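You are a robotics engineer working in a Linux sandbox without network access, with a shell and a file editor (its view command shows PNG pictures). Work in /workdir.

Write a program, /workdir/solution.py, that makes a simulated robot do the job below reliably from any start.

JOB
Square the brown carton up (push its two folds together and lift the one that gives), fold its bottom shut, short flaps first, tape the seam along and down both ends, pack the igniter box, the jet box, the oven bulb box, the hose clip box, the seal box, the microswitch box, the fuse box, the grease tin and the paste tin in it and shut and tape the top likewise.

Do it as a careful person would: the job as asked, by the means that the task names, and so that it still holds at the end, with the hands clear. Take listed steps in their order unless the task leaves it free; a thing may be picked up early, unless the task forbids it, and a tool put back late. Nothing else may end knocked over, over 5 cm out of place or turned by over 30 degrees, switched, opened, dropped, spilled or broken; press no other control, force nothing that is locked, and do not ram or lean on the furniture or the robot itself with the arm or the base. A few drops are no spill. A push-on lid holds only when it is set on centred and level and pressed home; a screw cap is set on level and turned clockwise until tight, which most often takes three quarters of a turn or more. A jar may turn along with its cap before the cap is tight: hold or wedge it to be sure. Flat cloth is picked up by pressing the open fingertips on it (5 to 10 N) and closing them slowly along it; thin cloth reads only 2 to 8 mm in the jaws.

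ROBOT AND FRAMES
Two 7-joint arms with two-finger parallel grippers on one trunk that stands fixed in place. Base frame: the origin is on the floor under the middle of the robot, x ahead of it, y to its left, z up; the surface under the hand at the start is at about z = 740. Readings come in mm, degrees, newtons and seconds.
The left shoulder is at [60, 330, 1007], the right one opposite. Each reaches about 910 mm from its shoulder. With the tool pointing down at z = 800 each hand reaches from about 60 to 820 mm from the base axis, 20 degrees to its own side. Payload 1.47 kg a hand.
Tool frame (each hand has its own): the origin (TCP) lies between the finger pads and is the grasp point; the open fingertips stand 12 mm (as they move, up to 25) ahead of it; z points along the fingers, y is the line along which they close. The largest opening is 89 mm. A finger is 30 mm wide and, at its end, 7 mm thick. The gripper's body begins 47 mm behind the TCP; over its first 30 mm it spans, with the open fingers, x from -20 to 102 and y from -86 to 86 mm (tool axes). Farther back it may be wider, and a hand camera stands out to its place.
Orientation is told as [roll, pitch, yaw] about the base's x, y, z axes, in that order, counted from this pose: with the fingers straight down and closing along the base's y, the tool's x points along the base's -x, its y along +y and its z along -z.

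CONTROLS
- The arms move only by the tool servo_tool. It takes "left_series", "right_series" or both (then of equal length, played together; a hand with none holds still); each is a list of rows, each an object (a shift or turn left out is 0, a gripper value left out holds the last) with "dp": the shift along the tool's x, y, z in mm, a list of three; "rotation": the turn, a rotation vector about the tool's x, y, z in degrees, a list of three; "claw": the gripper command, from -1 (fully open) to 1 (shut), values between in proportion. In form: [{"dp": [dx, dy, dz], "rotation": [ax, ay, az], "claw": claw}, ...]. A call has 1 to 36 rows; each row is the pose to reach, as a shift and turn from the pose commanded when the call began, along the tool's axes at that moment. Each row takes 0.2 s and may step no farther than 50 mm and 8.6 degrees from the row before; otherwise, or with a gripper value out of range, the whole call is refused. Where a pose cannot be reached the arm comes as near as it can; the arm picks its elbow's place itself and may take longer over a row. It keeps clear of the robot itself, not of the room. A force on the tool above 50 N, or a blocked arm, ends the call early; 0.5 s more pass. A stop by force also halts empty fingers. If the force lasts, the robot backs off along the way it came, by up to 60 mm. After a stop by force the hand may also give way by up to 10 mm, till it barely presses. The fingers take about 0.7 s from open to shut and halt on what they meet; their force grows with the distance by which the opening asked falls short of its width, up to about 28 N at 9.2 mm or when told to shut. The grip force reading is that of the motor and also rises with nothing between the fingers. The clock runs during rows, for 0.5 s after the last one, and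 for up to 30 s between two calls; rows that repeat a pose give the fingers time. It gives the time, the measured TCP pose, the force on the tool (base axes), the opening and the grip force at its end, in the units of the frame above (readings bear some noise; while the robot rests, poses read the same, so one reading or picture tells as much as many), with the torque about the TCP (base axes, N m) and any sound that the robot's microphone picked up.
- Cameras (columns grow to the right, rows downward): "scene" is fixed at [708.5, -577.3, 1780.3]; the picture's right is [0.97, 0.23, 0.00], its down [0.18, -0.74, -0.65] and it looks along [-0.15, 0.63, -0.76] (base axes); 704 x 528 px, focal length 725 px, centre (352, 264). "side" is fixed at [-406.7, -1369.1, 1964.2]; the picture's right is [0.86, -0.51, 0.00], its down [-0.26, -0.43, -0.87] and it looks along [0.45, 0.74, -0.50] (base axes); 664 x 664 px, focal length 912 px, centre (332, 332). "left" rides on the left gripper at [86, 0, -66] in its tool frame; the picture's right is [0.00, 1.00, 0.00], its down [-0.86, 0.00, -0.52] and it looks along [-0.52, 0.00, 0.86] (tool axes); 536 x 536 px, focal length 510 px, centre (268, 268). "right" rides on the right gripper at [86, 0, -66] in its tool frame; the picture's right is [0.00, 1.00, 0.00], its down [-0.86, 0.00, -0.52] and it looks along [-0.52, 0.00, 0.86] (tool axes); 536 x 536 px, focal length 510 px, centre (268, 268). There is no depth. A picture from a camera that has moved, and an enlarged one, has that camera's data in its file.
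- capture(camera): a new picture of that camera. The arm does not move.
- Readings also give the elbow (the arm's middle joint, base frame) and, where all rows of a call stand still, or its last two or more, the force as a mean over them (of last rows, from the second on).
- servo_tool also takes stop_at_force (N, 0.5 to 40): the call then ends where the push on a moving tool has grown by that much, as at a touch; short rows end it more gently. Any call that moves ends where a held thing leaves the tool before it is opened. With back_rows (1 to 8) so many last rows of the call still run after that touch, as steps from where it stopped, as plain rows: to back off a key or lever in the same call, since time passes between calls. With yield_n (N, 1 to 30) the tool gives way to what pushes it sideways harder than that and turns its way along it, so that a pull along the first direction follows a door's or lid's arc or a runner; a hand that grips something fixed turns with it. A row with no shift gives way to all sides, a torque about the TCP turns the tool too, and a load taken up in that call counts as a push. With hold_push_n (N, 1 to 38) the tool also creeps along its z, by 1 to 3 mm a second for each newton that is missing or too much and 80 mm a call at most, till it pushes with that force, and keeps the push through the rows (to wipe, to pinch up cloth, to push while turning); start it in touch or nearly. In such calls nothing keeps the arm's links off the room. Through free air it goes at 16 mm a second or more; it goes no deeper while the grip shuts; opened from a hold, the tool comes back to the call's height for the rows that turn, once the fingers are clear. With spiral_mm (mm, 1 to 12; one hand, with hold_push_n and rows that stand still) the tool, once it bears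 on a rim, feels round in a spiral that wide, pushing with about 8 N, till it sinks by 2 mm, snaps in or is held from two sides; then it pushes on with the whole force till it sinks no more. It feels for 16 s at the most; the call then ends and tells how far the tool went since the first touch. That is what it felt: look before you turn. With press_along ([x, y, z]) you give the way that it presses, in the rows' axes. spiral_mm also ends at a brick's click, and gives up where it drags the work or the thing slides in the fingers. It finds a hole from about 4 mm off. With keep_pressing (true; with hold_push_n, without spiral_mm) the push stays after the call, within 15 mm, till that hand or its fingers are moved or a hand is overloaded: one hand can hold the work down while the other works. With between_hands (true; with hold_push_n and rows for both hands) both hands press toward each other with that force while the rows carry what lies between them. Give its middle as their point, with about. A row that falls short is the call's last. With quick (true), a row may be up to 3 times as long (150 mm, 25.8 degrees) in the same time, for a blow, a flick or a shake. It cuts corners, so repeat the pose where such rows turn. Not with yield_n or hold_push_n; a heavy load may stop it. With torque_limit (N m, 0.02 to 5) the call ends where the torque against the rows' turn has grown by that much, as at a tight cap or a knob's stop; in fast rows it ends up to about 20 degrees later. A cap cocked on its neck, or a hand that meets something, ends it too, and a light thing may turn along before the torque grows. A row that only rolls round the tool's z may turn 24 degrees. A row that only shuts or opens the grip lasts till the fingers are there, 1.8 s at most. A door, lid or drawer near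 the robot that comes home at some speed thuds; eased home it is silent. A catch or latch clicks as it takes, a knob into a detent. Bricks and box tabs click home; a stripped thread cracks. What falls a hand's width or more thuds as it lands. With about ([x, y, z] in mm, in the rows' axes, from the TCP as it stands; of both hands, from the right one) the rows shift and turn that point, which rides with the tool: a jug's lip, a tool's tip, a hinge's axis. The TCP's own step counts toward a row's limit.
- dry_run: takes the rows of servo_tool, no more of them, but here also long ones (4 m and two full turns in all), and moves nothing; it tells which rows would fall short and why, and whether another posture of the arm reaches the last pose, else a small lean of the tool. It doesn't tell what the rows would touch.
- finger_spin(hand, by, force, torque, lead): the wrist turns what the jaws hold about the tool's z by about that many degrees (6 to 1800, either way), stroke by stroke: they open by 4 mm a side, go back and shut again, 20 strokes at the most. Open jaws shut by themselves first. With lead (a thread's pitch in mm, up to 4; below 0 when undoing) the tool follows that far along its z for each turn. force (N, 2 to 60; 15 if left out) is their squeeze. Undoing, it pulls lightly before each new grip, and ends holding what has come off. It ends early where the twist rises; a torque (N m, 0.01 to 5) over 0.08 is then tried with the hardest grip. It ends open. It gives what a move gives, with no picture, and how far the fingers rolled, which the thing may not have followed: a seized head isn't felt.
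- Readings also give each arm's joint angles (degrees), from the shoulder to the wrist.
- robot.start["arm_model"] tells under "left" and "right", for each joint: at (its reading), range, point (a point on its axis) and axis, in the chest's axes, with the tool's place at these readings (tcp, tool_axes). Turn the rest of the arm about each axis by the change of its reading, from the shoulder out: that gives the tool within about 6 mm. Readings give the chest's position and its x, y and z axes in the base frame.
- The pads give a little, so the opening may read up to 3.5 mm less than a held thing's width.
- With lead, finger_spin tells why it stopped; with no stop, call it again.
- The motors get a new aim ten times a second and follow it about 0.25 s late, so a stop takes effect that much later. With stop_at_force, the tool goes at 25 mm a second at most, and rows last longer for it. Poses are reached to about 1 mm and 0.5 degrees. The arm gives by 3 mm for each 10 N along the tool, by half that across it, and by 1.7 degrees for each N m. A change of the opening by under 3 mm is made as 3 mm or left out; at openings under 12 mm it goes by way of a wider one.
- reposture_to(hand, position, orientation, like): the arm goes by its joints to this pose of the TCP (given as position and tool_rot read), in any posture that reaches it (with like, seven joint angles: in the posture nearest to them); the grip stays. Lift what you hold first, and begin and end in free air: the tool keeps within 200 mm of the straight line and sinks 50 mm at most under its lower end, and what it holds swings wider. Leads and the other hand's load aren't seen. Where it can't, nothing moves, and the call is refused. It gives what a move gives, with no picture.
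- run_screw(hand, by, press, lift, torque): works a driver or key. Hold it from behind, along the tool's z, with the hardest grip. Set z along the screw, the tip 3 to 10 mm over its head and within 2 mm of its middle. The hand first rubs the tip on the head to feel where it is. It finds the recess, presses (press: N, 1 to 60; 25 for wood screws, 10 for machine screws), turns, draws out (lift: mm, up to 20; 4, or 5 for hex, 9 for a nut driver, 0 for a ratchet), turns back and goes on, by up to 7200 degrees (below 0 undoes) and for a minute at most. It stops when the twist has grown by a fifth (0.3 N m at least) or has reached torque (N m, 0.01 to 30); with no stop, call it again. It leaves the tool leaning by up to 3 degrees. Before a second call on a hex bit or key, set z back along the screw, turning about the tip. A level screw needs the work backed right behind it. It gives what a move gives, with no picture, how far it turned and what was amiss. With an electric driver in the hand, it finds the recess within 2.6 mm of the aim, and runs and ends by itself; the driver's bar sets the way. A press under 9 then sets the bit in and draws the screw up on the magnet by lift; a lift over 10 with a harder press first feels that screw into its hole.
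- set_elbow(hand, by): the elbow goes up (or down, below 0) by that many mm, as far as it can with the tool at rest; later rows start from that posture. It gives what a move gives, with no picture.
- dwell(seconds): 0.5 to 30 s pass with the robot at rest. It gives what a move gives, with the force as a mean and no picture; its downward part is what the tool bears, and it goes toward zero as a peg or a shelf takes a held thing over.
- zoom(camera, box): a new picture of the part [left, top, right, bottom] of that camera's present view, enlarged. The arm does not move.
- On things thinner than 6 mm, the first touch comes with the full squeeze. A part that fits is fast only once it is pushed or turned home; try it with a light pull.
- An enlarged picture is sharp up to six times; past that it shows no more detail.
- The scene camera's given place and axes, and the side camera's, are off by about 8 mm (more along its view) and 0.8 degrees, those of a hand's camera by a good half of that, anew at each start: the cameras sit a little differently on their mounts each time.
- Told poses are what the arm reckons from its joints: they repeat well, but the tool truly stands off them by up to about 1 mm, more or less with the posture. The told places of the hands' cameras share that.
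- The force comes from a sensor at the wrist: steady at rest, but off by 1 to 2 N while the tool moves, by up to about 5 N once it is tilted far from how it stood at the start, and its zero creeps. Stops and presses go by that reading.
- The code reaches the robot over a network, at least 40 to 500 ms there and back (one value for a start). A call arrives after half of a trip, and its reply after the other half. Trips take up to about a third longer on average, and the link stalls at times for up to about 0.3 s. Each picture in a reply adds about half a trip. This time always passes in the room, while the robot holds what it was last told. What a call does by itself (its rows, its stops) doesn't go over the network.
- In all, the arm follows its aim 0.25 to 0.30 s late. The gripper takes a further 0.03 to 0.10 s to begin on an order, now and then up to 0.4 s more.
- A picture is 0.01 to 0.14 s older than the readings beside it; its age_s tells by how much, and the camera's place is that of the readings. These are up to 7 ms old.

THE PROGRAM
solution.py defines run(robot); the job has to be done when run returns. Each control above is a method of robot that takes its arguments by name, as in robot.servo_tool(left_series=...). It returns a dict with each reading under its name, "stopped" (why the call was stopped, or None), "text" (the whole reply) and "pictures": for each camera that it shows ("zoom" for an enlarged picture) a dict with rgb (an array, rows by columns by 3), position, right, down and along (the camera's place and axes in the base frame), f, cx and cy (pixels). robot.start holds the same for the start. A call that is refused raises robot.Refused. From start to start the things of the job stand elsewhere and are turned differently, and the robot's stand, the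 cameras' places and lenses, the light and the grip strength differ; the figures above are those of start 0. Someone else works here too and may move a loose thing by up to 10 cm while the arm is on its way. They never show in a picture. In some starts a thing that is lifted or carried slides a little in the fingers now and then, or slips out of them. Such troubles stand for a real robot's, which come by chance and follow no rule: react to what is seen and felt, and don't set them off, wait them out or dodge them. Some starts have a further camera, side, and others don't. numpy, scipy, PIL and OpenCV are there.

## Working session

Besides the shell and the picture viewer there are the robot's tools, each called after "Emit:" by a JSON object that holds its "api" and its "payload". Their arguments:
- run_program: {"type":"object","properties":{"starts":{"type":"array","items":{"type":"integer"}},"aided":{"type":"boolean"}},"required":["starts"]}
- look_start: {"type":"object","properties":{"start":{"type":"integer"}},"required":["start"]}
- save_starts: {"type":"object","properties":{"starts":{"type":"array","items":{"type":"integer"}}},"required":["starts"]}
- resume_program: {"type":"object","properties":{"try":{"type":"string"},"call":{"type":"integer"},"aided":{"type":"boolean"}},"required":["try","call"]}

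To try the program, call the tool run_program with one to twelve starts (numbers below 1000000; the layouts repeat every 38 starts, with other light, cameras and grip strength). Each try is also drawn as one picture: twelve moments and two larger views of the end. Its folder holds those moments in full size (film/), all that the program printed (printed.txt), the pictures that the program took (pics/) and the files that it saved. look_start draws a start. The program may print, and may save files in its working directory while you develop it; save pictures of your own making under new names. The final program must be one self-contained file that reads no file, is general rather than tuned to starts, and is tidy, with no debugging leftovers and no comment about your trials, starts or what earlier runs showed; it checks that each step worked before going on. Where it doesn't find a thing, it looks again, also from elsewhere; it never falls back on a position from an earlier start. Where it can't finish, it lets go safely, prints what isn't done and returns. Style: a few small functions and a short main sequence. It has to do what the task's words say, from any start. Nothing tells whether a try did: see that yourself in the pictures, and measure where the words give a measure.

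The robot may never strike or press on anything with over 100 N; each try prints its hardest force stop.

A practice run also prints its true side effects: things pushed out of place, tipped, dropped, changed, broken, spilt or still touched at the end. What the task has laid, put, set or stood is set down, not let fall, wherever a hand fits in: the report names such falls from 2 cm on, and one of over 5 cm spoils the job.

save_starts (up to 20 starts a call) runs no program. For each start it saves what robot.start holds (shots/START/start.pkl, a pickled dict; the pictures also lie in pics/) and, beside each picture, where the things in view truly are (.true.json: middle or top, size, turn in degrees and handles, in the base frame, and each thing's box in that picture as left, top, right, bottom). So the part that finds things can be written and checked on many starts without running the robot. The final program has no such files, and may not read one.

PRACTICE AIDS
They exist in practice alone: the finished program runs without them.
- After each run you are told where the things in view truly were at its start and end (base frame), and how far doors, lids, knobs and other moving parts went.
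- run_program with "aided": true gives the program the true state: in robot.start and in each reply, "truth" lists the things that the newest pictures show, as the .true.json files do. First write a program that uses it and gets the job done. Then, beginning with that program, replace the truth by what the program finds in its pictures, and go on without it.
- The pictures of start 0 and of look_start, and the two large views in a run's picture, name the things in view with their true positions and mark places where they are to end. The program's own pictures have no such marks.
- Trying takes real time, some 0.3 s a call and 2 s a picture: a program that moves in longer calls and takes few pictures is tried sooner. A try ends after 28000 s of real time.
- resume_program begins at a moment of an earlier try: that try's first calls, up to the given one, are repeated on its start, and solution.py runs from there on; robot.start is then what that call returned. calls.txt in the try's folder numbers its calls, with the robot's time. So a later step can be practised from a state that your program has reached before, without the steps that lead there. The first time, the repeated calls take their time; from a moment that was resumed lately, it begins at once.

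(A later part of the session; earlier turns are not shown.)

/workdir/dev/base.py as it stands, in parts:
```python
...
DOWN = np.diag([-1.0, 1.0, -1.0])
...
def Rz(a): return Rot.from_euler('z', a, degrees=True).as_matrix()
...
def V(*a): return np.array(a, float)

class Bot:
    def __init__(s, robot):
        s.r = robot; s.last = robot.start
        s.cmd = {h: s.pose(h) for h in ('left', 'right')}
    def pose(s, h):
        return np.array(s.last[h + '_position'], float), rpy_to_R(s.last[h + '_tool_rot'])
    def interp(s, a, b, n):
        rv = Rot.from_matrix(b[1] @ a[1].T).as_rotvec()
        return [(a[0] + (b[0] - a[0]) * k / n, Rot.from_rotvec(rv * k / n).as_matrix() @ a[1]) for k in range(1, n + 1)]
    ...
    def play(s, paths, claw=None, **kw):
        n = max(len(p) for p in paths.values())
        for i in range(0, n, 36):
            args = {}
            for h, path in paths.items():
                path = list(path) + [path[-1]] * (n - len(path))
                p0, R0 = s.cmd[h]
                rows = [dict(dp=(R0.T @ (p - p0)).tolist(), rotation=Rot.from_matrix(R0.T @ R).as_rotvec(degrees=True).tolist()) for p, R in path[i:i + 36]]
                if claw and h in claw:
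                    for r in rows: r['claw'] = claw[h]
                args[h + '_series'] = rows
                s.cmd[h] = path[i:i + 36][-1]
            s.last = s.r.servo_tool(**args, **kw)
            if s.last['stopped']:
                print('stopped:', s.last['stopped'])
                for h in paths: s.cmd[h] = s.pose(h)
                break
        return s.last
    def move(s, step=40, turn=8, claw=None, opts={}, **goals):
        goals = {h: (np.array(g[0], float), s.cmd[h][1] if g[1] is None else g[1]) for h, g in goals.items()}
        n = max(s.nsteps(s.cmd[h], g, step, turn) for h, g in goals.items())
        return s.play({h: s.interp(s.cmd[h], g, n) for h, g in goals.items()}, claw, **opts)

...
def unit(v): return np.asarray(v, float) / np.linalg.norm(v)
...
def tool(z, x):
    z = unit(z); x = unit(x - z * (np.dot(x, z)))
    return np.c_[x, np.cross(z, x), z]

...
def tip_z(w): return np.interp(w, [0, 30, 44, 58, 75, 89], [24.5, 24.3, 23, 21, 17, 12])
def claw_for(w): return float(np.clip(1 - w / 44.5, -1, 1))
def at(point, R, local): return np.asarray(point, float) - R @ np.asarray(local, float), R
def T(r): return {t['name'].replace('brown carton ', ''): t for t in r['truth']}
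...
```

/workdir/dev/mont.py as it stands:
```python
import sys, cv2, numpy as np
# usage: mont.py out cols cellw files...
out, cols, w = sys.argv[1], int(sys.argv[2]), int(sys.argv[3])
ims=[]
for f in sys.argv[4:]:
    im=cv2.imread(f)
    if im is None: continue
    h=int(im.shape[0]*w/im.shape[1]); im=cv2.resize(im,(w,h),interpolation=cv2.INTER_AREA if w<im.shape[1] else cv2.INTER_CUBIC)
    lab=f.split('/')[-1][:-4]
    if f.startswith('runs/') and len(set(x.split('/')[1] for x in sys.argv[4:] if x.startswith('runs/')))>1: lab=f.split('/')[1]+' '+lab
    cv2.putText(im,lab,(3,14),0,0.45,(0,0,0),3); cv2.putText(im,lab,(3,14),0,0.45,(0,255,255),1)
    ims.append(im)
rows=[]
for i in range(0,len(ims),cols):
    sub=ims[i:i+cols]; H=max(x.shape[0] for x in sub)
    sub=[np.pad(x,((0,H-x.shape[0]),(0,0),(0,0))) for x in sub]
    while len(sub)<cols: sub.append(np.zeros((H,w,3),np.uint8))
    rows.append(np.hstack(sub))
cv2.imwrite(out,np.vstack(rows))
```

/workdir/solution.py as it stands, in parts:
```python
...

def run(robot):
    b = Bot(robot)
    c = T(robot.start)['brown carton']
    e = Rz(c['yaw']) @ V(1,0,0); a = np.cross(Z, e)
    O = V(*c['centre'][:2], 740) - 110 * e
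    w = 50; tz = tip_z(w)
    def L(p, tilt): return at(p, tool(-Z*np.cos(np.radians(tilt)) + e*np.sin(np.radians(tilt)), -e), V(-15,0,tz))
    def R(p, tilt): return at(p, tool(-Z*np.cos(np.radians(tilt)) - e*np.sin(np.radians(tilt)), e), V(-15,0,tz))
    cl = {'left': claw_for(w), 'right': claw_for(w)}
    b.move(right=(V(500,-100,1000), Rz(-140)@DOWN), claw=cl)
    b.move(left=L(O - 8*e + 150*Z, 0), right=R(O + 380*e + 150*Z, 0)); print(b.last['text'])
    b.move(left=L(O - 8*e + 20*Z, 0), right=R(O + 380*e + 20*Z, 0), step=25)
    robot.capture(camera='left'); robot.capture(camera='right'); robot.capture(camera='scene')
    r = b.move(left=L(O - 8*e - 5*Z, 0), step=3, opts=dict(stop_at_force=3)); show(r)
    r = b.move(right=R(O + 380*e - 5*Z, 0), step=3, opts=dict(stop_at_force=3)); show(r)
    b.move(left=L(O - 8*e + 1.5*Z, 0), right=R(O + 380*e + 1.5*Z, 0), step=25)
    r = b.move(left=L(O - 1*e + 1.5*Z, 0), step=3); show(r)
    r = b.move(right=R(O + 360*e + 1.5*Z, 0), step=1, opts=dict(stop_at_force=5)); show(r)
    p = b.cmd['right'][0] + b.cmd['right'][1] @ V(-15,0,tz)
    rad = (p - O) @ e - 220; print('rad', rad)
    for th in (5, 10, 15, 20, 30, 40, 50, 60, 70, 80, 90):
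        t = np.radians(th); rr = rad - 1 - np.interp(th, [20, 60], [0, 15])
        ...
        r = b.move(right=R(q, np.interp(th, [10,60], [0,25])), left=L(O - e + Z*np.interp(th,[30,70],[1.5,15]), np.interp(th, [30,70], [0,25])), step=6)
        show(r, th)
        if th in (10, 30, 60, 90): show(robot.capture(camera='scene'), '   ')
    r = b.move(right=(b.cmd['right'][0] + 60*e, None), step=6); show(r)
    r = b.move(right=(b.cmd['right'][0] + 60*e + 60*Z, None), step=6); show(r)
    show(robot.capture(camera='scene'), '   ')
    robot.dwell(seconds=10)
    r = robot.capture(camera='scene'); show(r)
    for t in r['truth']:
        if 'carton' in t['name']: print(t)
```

View /workdir/v/a.png

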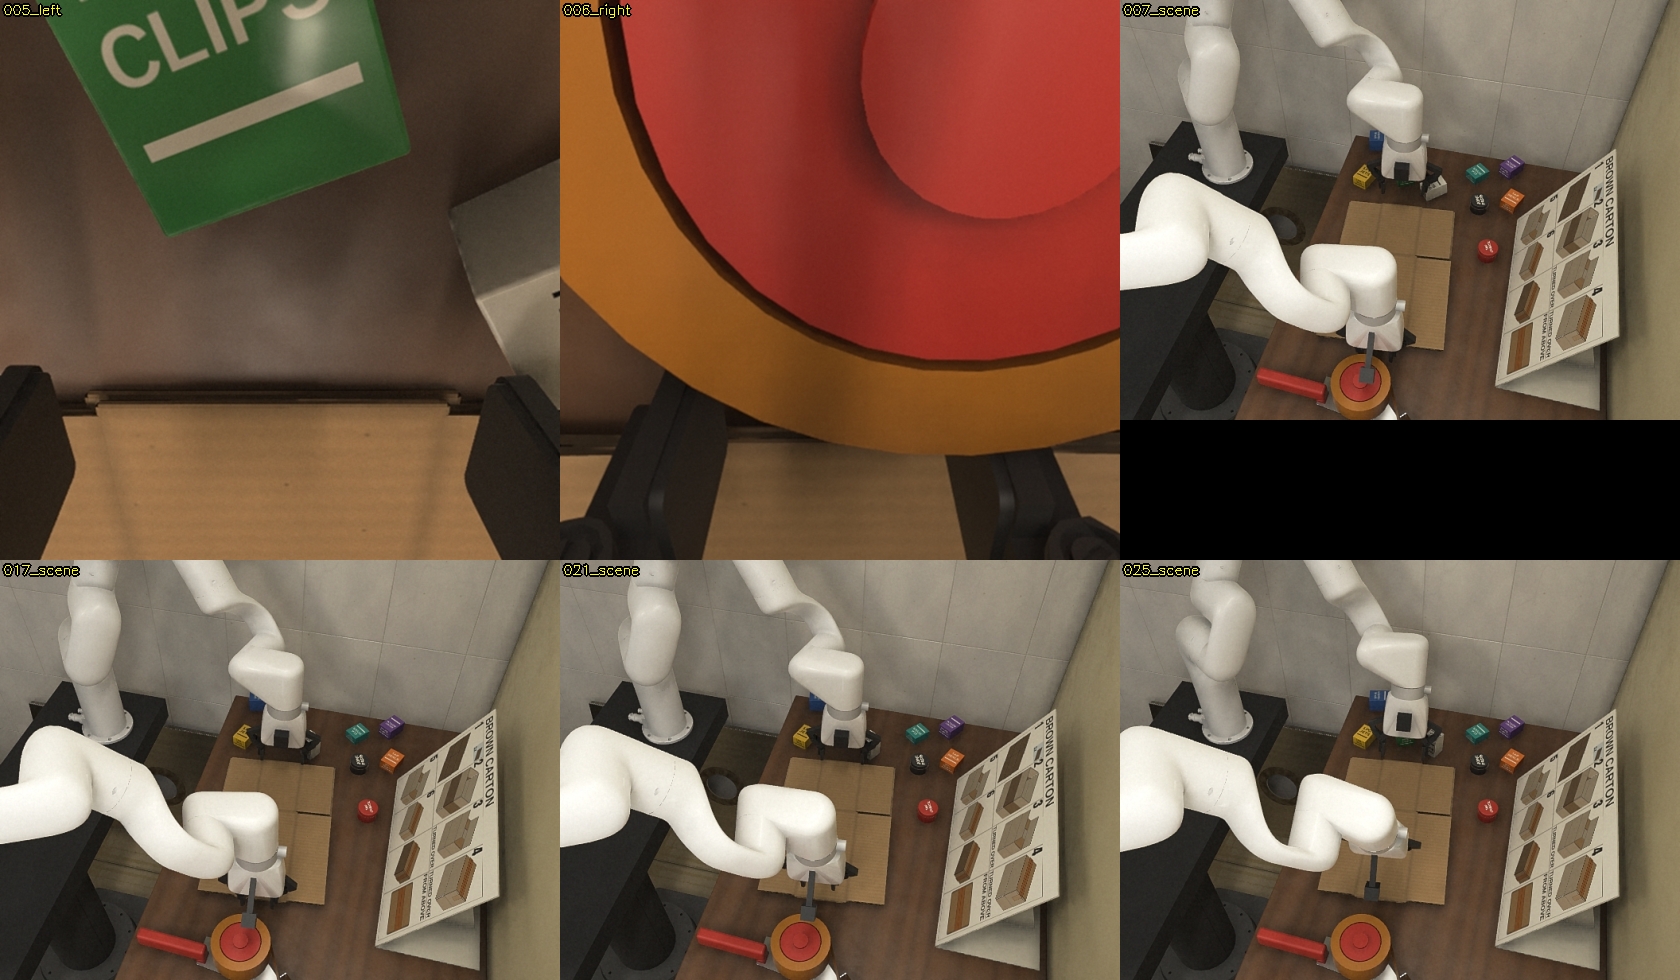

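```bash
cd /workdir; python3 - <<'EOF'
s=open('dev/base.py').read()
s=s.replace("        s.cmd = {h: s.pose(h) for h in ('left', 'right')}\n","        s.cmd = {h: s.pose(h) for h in ('left', 'right')}\n        s.claw = {}\n")
s=s.replace("        n = max(len(p) for p in paths.values())\n","        s.claw.update(claw or {}); claw = s.claw\n        n = max(len(p) for p in paths.values())\n")
s=s.replace("print('stopped:', s.last['stopped'])","print('stopped:', s.last['stopped'][:90])")
open('dev/base.py','w').write(s)
o=open('solution.py').read(); o=o[o.index('def run(robot)'):]
o=o.replace("w = 50","w = 36").replace("; print(b.last['text'])","").replace("    robot.capture(camera='left'); robot.capture(camera='right'); robot.capture(camera='scene')\n","    robot.capture(camera='scene')\n")
o=o.replace("""    for t in r['truth']:
        if 'carton' in t['name']: print(t)
""","    print('.'*1500)\n")
open('solution.py','w').write(s+'\n'+o)
EOF
```

```text
(no output)
```

Emit:
{"api": "run_program", "payload": {"starts": [0], "aided": true}}

```text
start 0: the program ran to its end; ended at 57 s after 29 calls; force stops 1, the hardest at 50 N; side effects: none; picture: runs/008_start0/film.png
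truly, at the start (base frame, mm): brown carton middle [531.0, 194.0, 742.0], turned -84.0 degrees; igniter box middle [415.0, 498.0, 758.0], turned 102.0 degrees; brown carton inside top [486.0, 189.0, 818.0], turned -84.0 degrees; jet box middle [410.0, 366.0, 754.0], turned -19.0 degrees; oven bulb box middle [585.0, 366.0, 757.0], turned 128.0 degrees; hose clip box middle [502.0, 397.0, 756.0], turned 27.0 degrees; seal box middle [772.0, 372.0, 753.0], turned -25.0 degrees; microswitch box middle [759.0, 484.0, 755.0], turned 145.0 degrees; fuse box middle [678.0, 444.0, 752.0], turned 139.0 degrees; grease tin middle [735.0, 207.0, 756.0], turned 112.0 degrees; paste tin middle [697.0, 341.0, 756.0], turned 111.0 degrees; brown carton back bottom flap middle [458.0, 35.0, 751.0], turned to 0.0 degrees (shut 90.0, open 0.0); brown carton right bottom flap middle [466.0, 1.0, 744.0], turned to -0.0 degrees (shut 90.0, open 0.0); brown carton back wall middle [547.0, 45.0, 751.0], turned to 178.0 degrees (shut 90.0, open 0.0); brown carton right wall middle [550.0, 10.0, 744.0], turned to 2.0 degrees (shut 90.0, open 0.0); brown carton back top flap middle [635.0, 54.0, 751.0], turned to 0.0 degrees (shut 90.0, open 0.0)
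truly, at the end (base frame, mm): brown carton middle [532.0, 201.0, 742.0], turned -84.0 degrees; igniter box middle [415.0, 498.0, 758.0], turned 102.0 degrees; brown carton inside top [487.0, 196.0, 818.0], turned -84.0 degrees; jet box middle [410.0, 366.0, 754.0], turned -19.0 degrees; oven bulb box middle [585.0, 366.0, 757.0], turned 128.0 degrees; hose clip box middle [502.0, 397.0, 756.0], turned 27.0 degrees; seal box middle [772.0, 372.0, 753.0], turned -25.0 degrees; microswitch box middle [759.0, 484.0, 755.0], turned 145.0 degrees; fuse box middle [678.0, 444.0, 752.0], turned 139.0 degrees; grease tin middle [735.0, 207.0, 756.0], turned 112.0 degrees; paste tin middle [697.0, 341.0, 756.0], turned 111.0 degrees; brown carton left wall middle [528.0, 238.0, 763.0], turned to 13.4 degrees (shut 90.0, open 0.0); brown carton left bottom flap middle [443.0, 229.0, 763.0], turned to 0.1 degrees (shut 90.0, open 0.0); brown carton left top flap middle [612.0, 247.0, 763.0], turned to 0.1 degrees (shut 90.0, open 0.0); brown carton front bottom flap middle [443.0, 191.0, 742.0], turned to 0.0 degrees (shut 90.0, open 0.0); brown carton front top flap middle [620.0, 210.0, 742.0], turned to 0.0 degrees (shut 90.0, open 0.0)
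truly, parts that move: brown carton back bottom flap turns from 90 (shut) to 0 (open) degrees: 0 at the start, 0 to 0 on the way, 0 at the end; brown carton right bottom flap turns from 90 (shut) to 0 (open) degrees: -0 at the start, -0 to -0 on the way, -0 at the end; brown carton back wall turns from 90 (shut) to 0 (open) degrees: 178 at the start, 123.2 to 178 on the way, 148.1 at the end; brown carton right wall turns from 90 (shut) to 0 (open) degrees: 2 at the start, 2 to 56.8 on the way, 31.9 at the end; brown carton back top flap turns from 90 (shut) to 0 (open) degrees: 0 at the start, 0 to 0 on the way, 0 at the end; brown carton left wall turns from 90 (shut) to 0 (open) degrees: 2 at the start, 2 to 56.8 on the way, 13.4 at the end; brown carton left top flap turns from 90 (shut) to 0 (open) degrees: 0 at the start, 0 to 0.1 on the way, 0.1 at the end; brown carton left bottom flap turns from 90 (shut) to 0 (open) degrees: 0 at the start, 0 to 0.1 on the way, 0.1 at the end
6.1, -3.6] R [549.6, 33.2, 885.9] F[-0.2, -5.5, 1.6] | right_wall=57 left_wall=57 right_b=-0 right_t=-0 back_wall=123 ([534.0, 199.0, 776.0], -83.0, 11)
90 L [517.1, 328.9, 769.9] F[-0.5, 4.6, -3.8] R [546.5, 57.1, 887.9] F[0.1, -4.1, 1.7] | right_wall=51 left_wall=51 right_b=-0 right_t=-0 back_wall=129 ([533.0, 202.0, 793.0], -83.0, 20)
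      | right_wall=51 left_wall=51 right_b=-0 right_t=-0 back_wall=129 left_b=0 ([533.0, 202.0, 793.0], -83.0, 20)
 L [517.2, 327.0, 770.4] F[-0.6, 1.3, -1.0] R [551.4, -0.4, 887.4] F[-0.2, -0.2, -0.4] | right_wall=32 left_wall=32 right_b=-0 right_t=-0 back_wall=148 ([532.0, 203.0, 775.0], -84.0, 18)
 L [517.2, 327.0, 770.4] F[-0.7, 1.0, -0.9] R [556.8, -60.3, 947.5] F[-0.2, -0.2, 0.0] | left_wall=13 left_b=0 left_t=0 front_b=0 front_t=0 ([532.0, 201.0, 742.0], -84.0, 0)
      | left_wall=13 left_b=0 left_t=0 front_b=0 front_t=0 ([532.0, 201.0, 742.0], -84.0, 0)
   | left_wall=13 left_b=0 left_t=0 front_b=0 front_t=0 ([532.0, 201.0, 742.0], -84.0, 0)
............................................................................................................................................................................................................................................................................................................................................................................................................................................................................................................................................................................................................................................................................................................................................................................................................................................................................................................................................................................................................................................................................................................................................................................................................................................................................................................................................................................................................................................................................................................................................................
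```

```bash
cd /workdir; cat > dev/last.sh <<'EOF'
ls -d runs/* | sort -t/ -k2 -n | tail -${1:-1}
EOF
d=$(bash dev/last.sh); grep -v '^\.\.\.' $d/printed.txt | cut -c1-220; python3 dev/mont.py v/a.png 3 560 $(ls $d/pics/*.png | tail -n 6)
```

```text
stopped: stopped in row 8 (left hand): the force on the tool changed by as much as was asked; the c
 L [517.7, 325.9, 765.7] F[-0.2, -0.1, 0.7] R [560.2, -89.4, 783.4] F[-0.2, 0.0, -0.3] | left_wall=2 right_wall=2 left_t=0 left_b=0 ([531.0, 194.0, 742.0], -84.0, 0)
stopped: stopped in row 9 (right hand): the force on the tool changed by as much as was asked; the 
 L [517.7, 325.9, 765.7] F[0.1, 0.0, 0.6] R [560.3, -89.8, 764.6] F[-0.1, -0.4, 0.4] | left_wall=2 right_wall=2 left_t=0 left_b=0 ([531.0, 194.0, 742.0], -84.0, 0)
 L [517.9, 318.7, 765.7] F[-0.1, 0.2, 0.1] R [560.3, -89.7, 764.6] F[0.0, 0.0, 0.2] | left_wall=2 right_wall=2 left_t=0 left_b=0 ([531.0, 194.0, 742.0], -84.0, 0)
stopped: stopped in row 19 (right hand): the force on the tool changed by as much as was asked; the
 L [517.6, 321.3, 765.8] F[-0.5, 1.2, 0.0] R [559.9, -76.5, 765.5] F[0.3, -0.8, -0.1] | left_wall=2 right_wall=2 left_b=0 left_t=0 ([531.0, 197.0, 742.0], -84.0, 0)
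rad 147.08050715079747
5 L [517.6, 321.7, 765.8] F[-0.8, 2.1, 0.7] R [558.6, -75.8, 777.6] F[0.2, -2.0, -0.9] | left_wall=2 right_wall=2 left_b=0 left_t=0 ([530.0, 198.0, 744.0], -84.0, 1)
10 L [517.7, 322.1, 766.0] F[-1.0, 3.2, 0.1] R [558.8, -74.7, 789.6] F[0.6, -3.3, -0.3] | left_wall=2 right_wall=2 left_b=0 left_t=0 ([530.0, 198.0, 748.0], -84.0, 3)
      | left_wall=2 right_wall=2 left_b=0 left_t=0 ([531.0, 198.0, 748.0], -84.0, 3)
15 L [517.7, 322.6, 766.0] F[-0.6, 4.2, 0.5] R [558.6, -74.3, 801.0] F[0.4, -4.2, -0.3] | left_wall=2 right_wall=2 left_b=0 left_t=0 ([530.0, 199.0, 752.0], -84.0, 5)
20 L [517.4, 324.2, 765.8] F[-1.5, 6.0, 0.5] R [559.6, -72.2, 813.6] F[0.9, -6.4, 0.1] | left_wall=2 right_wall=2 left_b=0 left_t=0 ([531.0, 201.0, 756.0], -84.0, 7)
30 L [517.3, 328.0, 765.7] F[-1.6, 10.9, 0.4] R [559.8, -66.2, 833.7] F[1.0, -12.8, 1.9] | left_wall=2 right_wall=2 left_b=0 left_t=0 ([531.0, 205.0, 762.0], -84.0, 11)
      | left_wall=2 right_wall=2 left_b=0 left_t=0 ([531.0, 205.0, 762.0], -84.0, 11)
40 L [516.9, 336.3, 766.9] F[-1.9, 19.6, -1.9] R [561.8, -57.4, 851.8] F[1.8, -21.2, 4.3] | left_wall=2 right_wall=2 left_b=0 left_t=0 right_b=-0 ([531.0, 213.0, 770.0], -84.0, 13)
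50 L [516.9, 335.9, 768.1] F[-1.0, 15.0, -5.1] R [558.5, -34.0, 865.2] F[0.1, -15.5, 5.1] | right_wall=2 left_wall=2 right_b=-0 back_wall=178 left_b=0 ([534.0, 215.0, 788.0], -82.0, 21)
stopped: stopped in row 4 (right hand): the force on the tool passed its limit at 50 N (the reading
60 L [517.3, 334.5, 768.9] F[-0.5, 1.9, -1.7] R [555.6, -14.7, 872.9] F[-0.2, -0.8, 0.3] | right_wall=2 left_wall=2 back_wall=178 right_b=-0 right_t=-0 ([533.0, 215.0, 798.0], -82.0, 25)
      | right_wall=2 left_wall=2 back_wall=178 right_b=-0 right_t=-0 ([534.0, 215.0, 798.0], -82.0, 25)
70 L [517.3, 328.0, 770.2] F[-0.3, 3.4, -3.0] R [551.9, 13.0, 879.5] F[-0.2, -2.9, 0.9] | right_wall=51 left_wall=51 right_b=-0 right_t=-0 back_wall=129 ([533.0, 196.0, 773.0], -83.0, 9)
80 L [517.1, 330.1, 770.0] F[-0.1, 6.1, -3.6] R [549.6, 33.2, 885.9] F[-0.2, -5.5, 1.6] | right_wall=57 left_wall=57 right_b=-0 right_t=-0 back_wall=123 ([534.0, 199.0, 776.0], -83.0, 11)
90 L [517.1, 328.9, 769.9] F[-0.5, 4.6, -3.8] R [546.5, 57.1, 887.9] F[0.1, -4.1, 1.7] | right_wall=51 left_wall=51 right_b=-0 right_t=-0 back_wall=129 ([533.0, 202.0, 793.0], -83.0, 20)
      | right_wall=51 left_wall=51 right_b=-0 right_t=-0 back_wall=129 left_b=0 ([533.0, 202.0, 793.0], -83.0, 20)
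 L [517.2, 327.0, 770.4] F[-0.6, 1.3, -1.0] R [551.4, -0.4, 887.4] F[-0.2, -0.2, -0.4] | right_wall=32 left_wall=32 right_b=-0 right_t=-0 back_wall=148 ([532.0, 203.0, 775.0], -84.0, 18)
 L [517.2, 327.0, 770.4] F[-0.7, 1.0, -0.9] R [556.8, -60.3, 947.5] F[-0.2, -0.2, 0.0] | left_wall=13 left_b=0 left_t=0 front_b=0 front_t=0 ([532.0, 201.0, 742.0], -84.0, 0)
      | left_wall=13 left_b=0 left_t=0 front_b=0 front_t=0 ([532.0, 201.0, 742.0], -84.0, 0)
   | left_wall=13 left_b=0 left_t=0 front_b=0 front_t=0 ([532.0, 201.0, 742.0], -84.0, 0)
```

View /workdir/v/a.png

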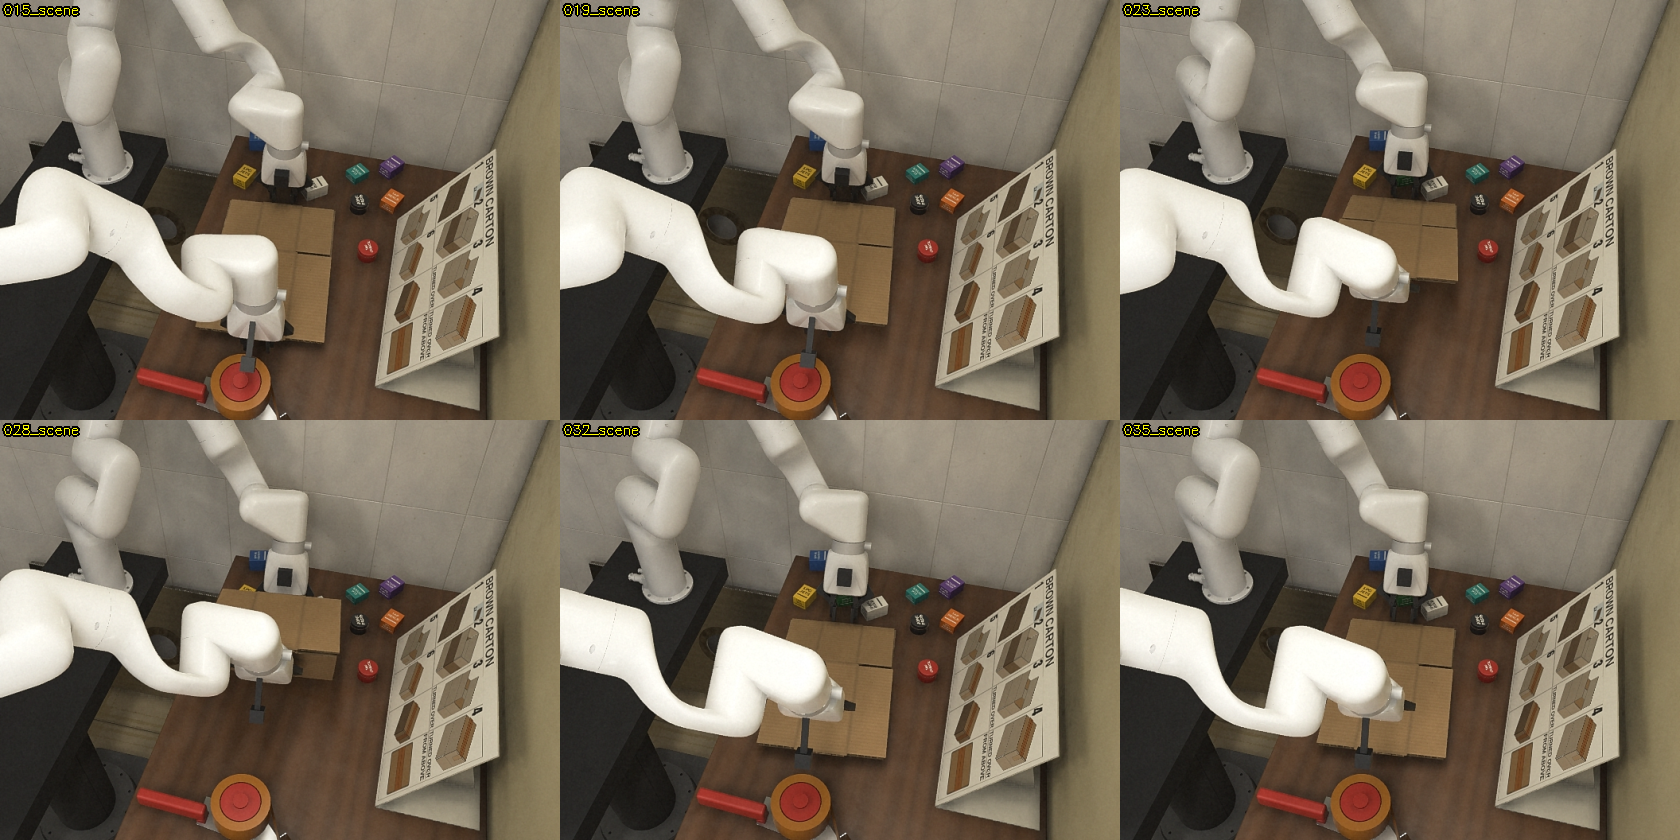

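```bash
cd /workdir; cat dev/base.py > solution.py; cat >> solution.py <<'EOF'

def diag(th): return np.sqrt(220**2 + 150**2 + 2*220*150*np.cos(np.radians(th)))
def run(robot):
    b = Bot(robot)
    c = T(robot.start)['brown carton']
    e = Rz(c['yaw']) @ V(1,0,0); a = np.cross(Z, e)
    O = V(*c['centre'][:2], 740) - 110 * e
    w = 36; tz = tip_z(w)
    def L(p, tilt): return at(p, tool(-Z*np.cos(np.radians(tilt)) + e*np.sin(np.radians(tilt)), -e), V(-15,0,tz-6))
    def R(p, tilt): return at(p, tool(-Z*np.cos(np.radians(tilt)) - e*np.sin(np.radians(tilt)), e), V(-15,0,tz-6))
    cl = {'left': claw_for(w), 'right': claw_for(w)}
    def log(r, tag):
        t = T(r); c = t.get('brown carton')
        tips = [b.pose(h)[0] + b.pose(h)[1] @ V(-15,0,tz-6) for h in ('left','right')]
        print(tag, 'D %.1f' % np.linalg.norm(tips[0]-tips[1]), 'z %.0f %.0f' % (tips[0][2], tips[1][2]), 'F', r['left_wrist_force'], r['right_wrist_force'], [v['now'] for k, v in t.items() if 'left wall' in k or 'right wall' in k][:1], c and (c['centre'], c['tilt']), r['left_tool_rot'][0], r['right_tool_rot'][0])
    b.move(right=(V(500,-100,1000), Rz(-140)@DOWN), claw=cl)
    b.move(left=L(O - 8*e + 150*Z, 0), right=R(O + 380*e + 150*Z, 0))
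    b.move(left=L(O - 8*e + 8*Z, 0), right=R(O + 380*e + 8*Z, 0), step=20)
    M = O + 185*e
    def go(D, z, tl=0, tr=0, step=5):
        return b.move(left=L(M - D/2*e + z*Z, tl), right=R(M + D/2*e + z*Z, tr), step=step, turn=3)
    log(go(365, 8), 'a'); log(go(355, 8), 'a')
    log(go(355, 70), 'up')
    for D in range(350, 295, -5):
        r = go(D, 70); log(r, D)
        if r['stopped']: break
        if abs(r['left_wrist_force'][1]) < 10: break
    robot.capture(camera='scene')
    for th in (80, 90, 100, 110, 120, 130, 140):
        log(go(diag(th) - 8, 12 + 33000*np.sin(np.radians(th))/diag(th), np.interp(th, [70,120],[0,28]), 0, step=8), th)
    robot.capture(camera='scene'); robot.capture(camera='side')
    for th in (130, 120, 110, 100, 90, 80, 70):
        log(go(diag(th) - 2, 12 + 33000*np.sin(np.radians(th))/diag(th), np.interp(th, [70,120],[0,28]), 0, step=8), th)
    robot.capture(camera='scene')
    b.move(left=(b.cmd['left'][0] - 80*e, None), right=(b.cmd['right'][0] + 80*e, None))
    log(robot.dwell(seconds=1), 'free'); log(robot.dwell(seconds=20), 'free')
    robot.capture(camera='scene')
EOF
```

```text
(no output)
```

Emit:
{"api": "run_program", "payload": {"starts": [0], "aided": true}}

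```text
start 0: the program ran to its end; ended at 65 s after 32 calls; force stops 0; side effects: none; picture: runs/009_start0/film.png
truly, at the start (base frame, mm): brown carton middle [531.0, 194.0, 742.0], turned -84.0 degrees; igniter box middle [415.0, 498.0, 758.0], turned 102.0 degrees; brown carton inside top [486.0, 189.0, 818.0], turned -84.0 degrees; jet box middle [410.0, 366.0, 754.0], turned -19.0 degrees; oven bulb box middle [585.0, 366.0, 757.0], turned 128.0 degrees; hose clip box middle [502.0, 397.0, 756.0], turned 27.0 degrees; seal box middle [772.0, 372.0, 753.0], turned -25.0 degrees; microswitch box middle [759.0, 484.0, 755.0], turned 145.0 degrees; fuse box middle [678.0, 444.0, 752.0], turned 139.0 degrees; grease tin middle [735.0, 207.0, 756.0], turned 112.0 degrees; paste tin middle [697.0, 341.0, 756.0], turned 111.0 degrees; brown carton back bottom flap middle [458.0, 35.0, 751.0], turned to 0.0 degrees (shut 90.0, open 0.0); brown carton right bottom flap middle [466.0, 1.0, 744.0], turned to -0.0 degrees (shut 90.0, open 0.0); brown carton back wall middle [547.0, 45.0, 751.0], turned to 178.0 degrees (shut 90.0, open 0.0); brown carton right wall middle [550.0, 10.0, 744.0], turned to 2.0 degrees (shut 90.0, open 0.0); brown carton back top flap middle [635.0, 54.0, 751.0], turned to 0.0 degrees (shut 90.0, open 0.0)
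truly, at the end (base frame, mm): brown carton middle [527.0, 192.0, 742.0], turned -83.0 degrees; igniter box middle [415.0, 498.0, 758.0], turned 102.0 degrees; jet box middle [410.0, 366.0, 754.0], turned -19.0 degrees; oven bulb box middle [585.0, 366.0, 757.0], turned 128.0 degrees; hose clip box middle [502.0, 397.0, 756.0], turned 27.0 degrees; seal box middle [772.0, 372.0, 753.0], turned -25.0 degrees; microswitch box middle [759.0, 484.0, 755.0], turned 145.0 degrees; fuse box middle [678.0, 444.0, 752.0], turned 139.0 degrees; grease tin middle [735.0, 207.0, 756.0], turned 112.0 degrees; paste tin middle [697.0, 341.0, 756.0], turned 111.0 degrees; brown carton left wall middle [517.0, 279.0, 815.0], turned to 70.8 degrees (shut 90.0, open 0.0); red tape gun middle [514.0, -174.0, 769.0], turned -2.0 degrees; brown carton left top flap middle [601.0, 289.0, 815.0], turned to 0.0 degrees (shut 90.0, open 0.0); brown carton left bottom flap middle [433.0, 269.0, 815.0], turned to 0.0 degrees (shut 90.0, open 0.0); brown carton right wall middle [542.0, 57.0, 814.0], turned to 70.8 degrees (shut 90.0, open 0.0); brown carton right top flap middle [627.0, 67.0, 814.0], turned to -0.0 degrees (shut 90.0, open 0.0)
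truly, parts that move: brown carton back bottom flap turns from 90 (shut) to 0 (open) degrees: 0 at the start, 0 to 0 on the way, 0 at the end; brown carton right bottom flap turns from 90 (shut) to 0 (open) degrees: -0 at the start, -0 to -0 on the way, -0 at the end; brown carton back wall turns from 90 (shut) to 0 (open) degrees: 178 at the start, 45 to 178 on the way, 107.5 at the end; brown carton right wall turns from 90 (shut) to 0 (open) degrees: 2 at the start, 2 to 135 on the way, 70.8 at the end; brown carton back top flap turns from 90 (shut) to 0 (open) degrees: 0 at the start, 0 to 0 on the way, 0 at the end; brown carton left wall turns from 90 (shut) to 0 (open) degrees: 2 at the start, 2 to 135 on the way, 70.8 at the end; brown carton left top flap turns from 90 (shut) to 0 (open) degrees: 0 at the start, 0 to 0 on the way, 0 at the end; brown carton left bottom flap turns from 90 (shut) to 0 (open) degrees: 0 at the start, 0 to 0 on the way, 0 at the end
a D 370.1 z 748 748 F [-1.1, 4.9, 0.9] [-0.1, -4.3, 0.8] [2.0] ([531.0, 194.0, 742.0], 0) 0.0 0.1
a D 369.9 z 748 748 F [-1.9, 10.1, 1.5] [0.2, -10.0, 2.0] [2.0] ([531.0, 194.0, 742.0], 0) 0.0 0.2
up D 369.8 z 809 808 F [-1.2, 10.0, -0.5] [0.8, -10.2, -0.6] [2.0] ([531.0, 193.0, 803.0], 0) 0.0 0.2
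350 D 369.9 z 809 809 F [-1.4, 13.4, -0.2] [1.2, -13.5, -0.7] [2.0] ([531.0, 193.0, 803.0], 0) -0.1 0.2
345 D 370.1 z 809 807 F [-1.8, 16.7, -0.4] [1.7, -16.7, -0.7] [2.0] ([531.0, 193.0, 802.0], 0) -0.1 0.3
340 D 369.9 z 809 808 F [-1.9, 20.1, -0.4] [2.0, -20.0, -0.5] [2.0] ([531.0, 192.0, 802.0], 0) -0.2 0.3
335 D 347.4 z 810 810 F [-2.1, 9.0, 1.6] [-0.7, -8.6, 2.4] [43.2] ([531.0, 186.0, 773.0], 16) 0.0 0.1
80 D 278.9 z 865 865 F [-0.8, 2.0, -0.4] [0.3, -2.1, -0.4] [86.5] ([533.0, 164.0, 801.0], 33) 0.1 0.1
90 D 258.2 z 876 876 F [-0.9, 1.9, -1.1] [0.3, -1.3, -0.8] [96.6] ([535.0, 157.0, 807.0], 36) 0.3 0.1
100 D 235.4 z 886 885 F [-0.2, 1.8, -1.0] [0.3, -1.1, -0.6] [106.6] ([536.0, 148.0, 812.0], 39) 0.1 0.1
110 D 211.2 z 894 892 F [-0.9, 2.1, -1.4] [0.2, -1.3, -0.8] [116.6] ([537.0, 139.0, 816.0], 41) 0.2 0.1
120 D 185.8 z 900 899 F [-0.5, 2.5, -1.6] [0.1, -1.2, -0.6] [126.8] ([537.0, 128.0, 820.0], 43) -0.1 0.1
130 D 164.7 z 902 900 F [-0.9, 5.1, -2.0] [0.4, -3.9, -0.6] [135.0] ([538.0, 118.0, 821.0], 44) -0.1 0.2
140 D 164.1 z 901 897 F [-2.1, 21.4, -1.2] [1.6, -20.4, -0.9] [135.0] ([542.0, 118.0, 819.0], 45) 0.3 0.3
130 D 165.7 z 902 901 F [-0.8, 2.4, -1.7] [0.3, -0.8, -0.9] [134.4] ([539.0, 121.0, 821.0], 45) 0.2 0.1
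120 D 192.6 z 899 899 F [-0.2, 1.9, -1.3] [-0.1, -0.7, -0.6] [123.7] ([537.0, 132.0, 818.0], 44) 0.1 0.1
110 D 217.5 z 894 893 F [-0.4, 2.1, -1.0] [0.2, -1.2, 1.1] [113.6] ([537.0, 143.0, 814.0], 41) 0.2 0.1
100 D 241.2 z 886 885 F [-0.7, 1.3, -0.5] [0.3, -0.5, 0.4] [103.7] ([536.0, 151.0, 809.0], 38) 0.0 0.1
90 D 264.6 z 877 876 F [0.0, 0.9, 0.0] [0.7, -1.7, 2.3] [93.2] ([535.0, 159.0, 804.0], 35) 0.1 0.0
80 D 284.8 z 866 866 F [-0.4, 1.7, 0.7] [0.6, -2.9, 3.3] [83.3] ([535.0, 166.0, 799.0], 31) 0.3 0.0
70 D 305.0 z 854 854 F [-0.2, 2.8, 1.6] [0.5, -3.1, 2.9] [72.5] ([534.0, 173.0, 792.0], 28) 0.1 0.1
free D 463.2 z 854 854 F [0.2, -0.1, 0.2] [-0.1, 0.2, -0.1] [70.8] ([527.0, 192.0, 742.0], 0) 0.1 0.1
free D 463.2 z 854 854 F [0.3, -0.1, 0.4] [-0.1, 0.3, 0.0] [70.8] ([527.0, 192.0, 742.0], 0) 0.1 0.1
```

```bash
cd /workdir; d=$(bash dev/last.sh); head -18 $d/printed.txt | cut -c1-220; python3 dev/mont.py v/a.png 3 480 $(ls $d/pics/*.png | tail -n 5)
```

```text
a D 370.1 z 748 748 F [-1.1, 4.9, 0.9] [-0.1, -4.3, 0.8] [2.0] ([531.0, 194.0, 742.0], 0) 0.0 0.1
a D 369.9 z 748 748 F [-1.9, 10.1, 1.5] [0.2, -10.0, 2.0] [2.0] ([531.0, 194.0, 742.0], 0) 0.0 0.2
up D 369.8 z 809 808 F [-1.2, 10.0, -0.5] [0.8, -10.2, -0.6] [2.0] ([531.0, 193.0, 803.0], 0) 0.0 0.2
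350 D 369.9 z 809 809 F [-1.4, 13.4, -0.2] [1.2, -13.5, -0.7] [2.0] ([531.0, 193.0, 803.0], 0) -0.1 0.2
345 D 370.1 z 809 807 F [-1.8, 16.7, -0.4] [1.7, -16.7, -0.7] [2.0] ([531.0, 193.0, 802.0], 0) -0.1 0.3
340 D 369.9 z 809 808 F [-1.9, 20.1, -0.4] [2.0, -20.0, -0.5] [2.0] ([531.0, 192.0, 802.0], 0) -0.2 0.3
335 D 347.4 z 810 810 F [-2.1, 9.0, 1.6] [-0.7, -8.6, 2.4] [43.2] ([531.0, 186.0, 773.0], 16) 0.0 0.1
80 D 278.9 z 865 865 F [-0.8, 2.0, -0.4] [0.3, -2.1, -0.4] [86.5] ([533.0, 164.0, 801.0], 33) 0.1 0.1
90 D 258.2 z 876 876 F [-0.9, 1.9, -1.1] [0.3, -1.3, -0.8] [96.6] ([535.0, 157.0, 807.0], 36) 0.3 0.1
100 D 235.4 z 886 885 F [-0.2, 1.8, -1.0] [0.3, -1.1, -0.6] [106.6] ([536.0, 148.0, 812.0], 39) 0.1 0.1
110 D 211.2 z 894 892 F [-0.9, 2.1, -1.4] [0.2, -1.3, -0.8] [116.6] ([537.0, 139.0, 816.0], 41) 0.2 0.1
120 D 185.8 z 900 899 F [-0.5, 2.5, -1.6] [0.1, -1.2, -0.6] [126.8] ([537.0, 128.0, 820.0], 43) -0.1 0.1
130 D 164.7 z 902 900 F [-0.9, 5.1, -2.0] [0.4, -3.9, -0.6] [135.0] ([538.0, 118.0, 821.0], 44) -0.1 0.2
140 D 164.1 z 901 897 F [-2.1, 21.4, -1.2] [1.6, -20.4, -0.9] [135.0] ([542.0, 118.0, 819.0], 45) 0.3 0.3
130 D 165.7 z 902 901 F [-0.8, 2.4, -1.7] [0.3, -0.8, -0.9] [134.4] ([539.0, 121.0, 821.0], 45) 0.2 0.1
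120 D 192.6 z 899 899 F [-0.2, 1.9, -1.3] [-0.1, -0.7, -0.6] [123.7] ([537.0, 132.0, 818.0], 44) 0.1 0.1
110 D 217.5 z 894 893 F [-0.4, 2.1, -1.0] [0.2, -1.2, 1.1] [113.6] ([537.0, 143.0, 814.0], 41) 0.2 0.1
100 D 241.2 z 886 885 F [-0.7, 1.3, -0.5] [0.3, -0.5, 0.4] [103.7] ([536.0, 151.0, 809.0], 38) 0.0 0.1
```

View /workdir/v/a.png

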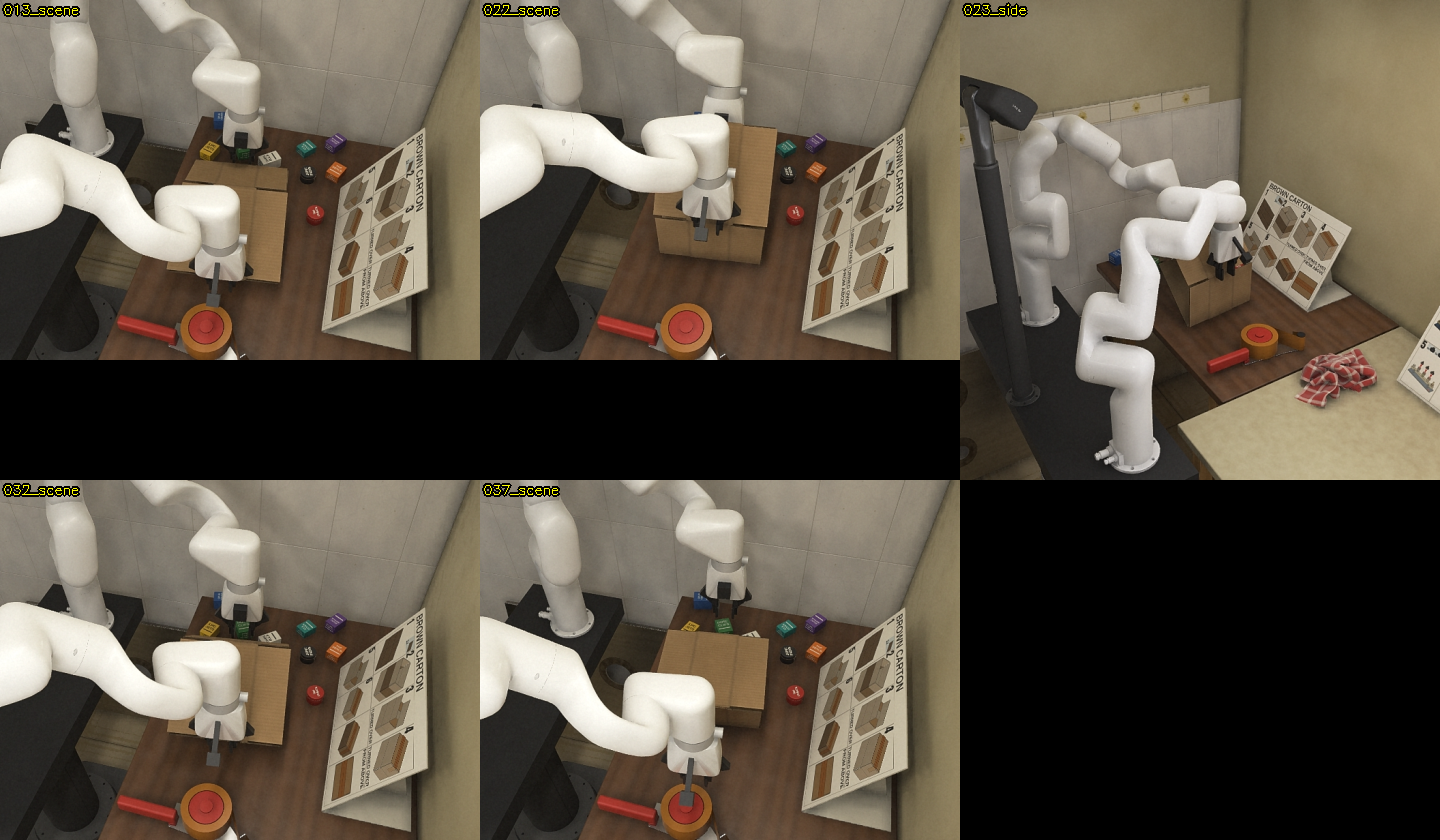

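```bash
cd /workdir
cat >> dev/base.py <<'EOF'

def diag(th): return np.sqrt(220**2 + 150**2 + 2*220*150*np.cos(np.radians(th)))
def cs(d): return np.cos(np.radians(d)), np.sin(np.radians(d))
def lean(inward, tilt, down=-Z):
    c, s = cs(tilt)
    return tool(down * c + inward * s, -inward)
def log(b, tag='', r=None):
    r = r or b.last
    t = T(r); c = t.get('brown carton')
    s = ' '.join(f"{k.replace('bottom','b').replace('top','t').replace(' flap','').replace(' ','_')}={v['now']:.0f}" for k, v in t.items() if 'now' in v and (abs(v['now']) > 0.5))
    print(tag, 'F', r['left_wrist_force'], r['right_wrist_force'], s, c and (c['centre'], c['yaw'], c['tilt']), [l for l in r['text'].split('\n') if 'reach' in l or 'sound' in l.lower()] or '')
EOF
cat > dev/exp1.py <<'EOF'

def square(b):
    c = T(b.last)['brown carton']
    e = Rz(c['yaw']) @ V(1,0,0)
    O = V(*c['centre'][:2], 740) - 110 * e
    w = 36; pad = V(-15, 0, tip_z(w) - 6)
    L = lambda p, t=0: at(p, lean(e, t), pad)
    R = lambda p, t=0: at(p, lean(-e, t), pad)
    b.move(right=(V(500,-100,1000), Rz(-140)@DOWN), claw={'left': claw_for(w), 'right': claw_for(w)})
    b.move(left=L(O - 8*e + 150*Z), right=R(O + 380*e + 150*Z))
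    b.move(left=L(O - 8*e + 8*Z), right=R(O + 380*e + 8*Z), step=20)
    M = O + 185*e
    for D, z in ((353, 8), (353, 85), (305, 100)):
        b.move(left=L(M - D/2*e + z*Z), right=R(M + D/2*e + z*Z), step=6); log(b, D)
    C = M + 5*Z
    def shape(al, ro, tl, tr, back=0, squeeze=3):
        fl = C + 220 * (-cs(al)[0]*e + cs(al)[1]*Z); fr = C + 150 * (cs(ro)[0]*e + cs(ro)[1]*Z)
        d = unit(fr - fl)
        b.move(left=L(fl + squeeze*d - back*e, tl), right=R(fr - squeeze*d + back*e, tr), step=10); log(b, (al, ro))
    shape(35, 55, 0, 0); C = C - 30*e
    shape(55, 60, 10, 15); C = C - 30*e
    shape(75, 53, 10, 30)
    shape(90, 38, 10, 32)
    b.r.capture(camera='scene')
    shape(90, 28, 10, 32, 4); shape(90, 18, 10, 32, 6); shape(90, 18, 10, 32, 20); shape(90, 18, 10, 32, 40)
    log(b, 'dwell', b.r.dwell(seconds=5))
    b.r.capture(camera='scene')
    for t in b.last['truth']:
        if 'wall' in t['name'] or t['name'] == 'brown carton': print(t)
EOF
cat dev/base.py dev/exp1.py > solution.py; cat >> solution.py <<'EOF'
def run(robot):
    b = Bot(robot); square(b)
EOF
```

```text
(no output)
```

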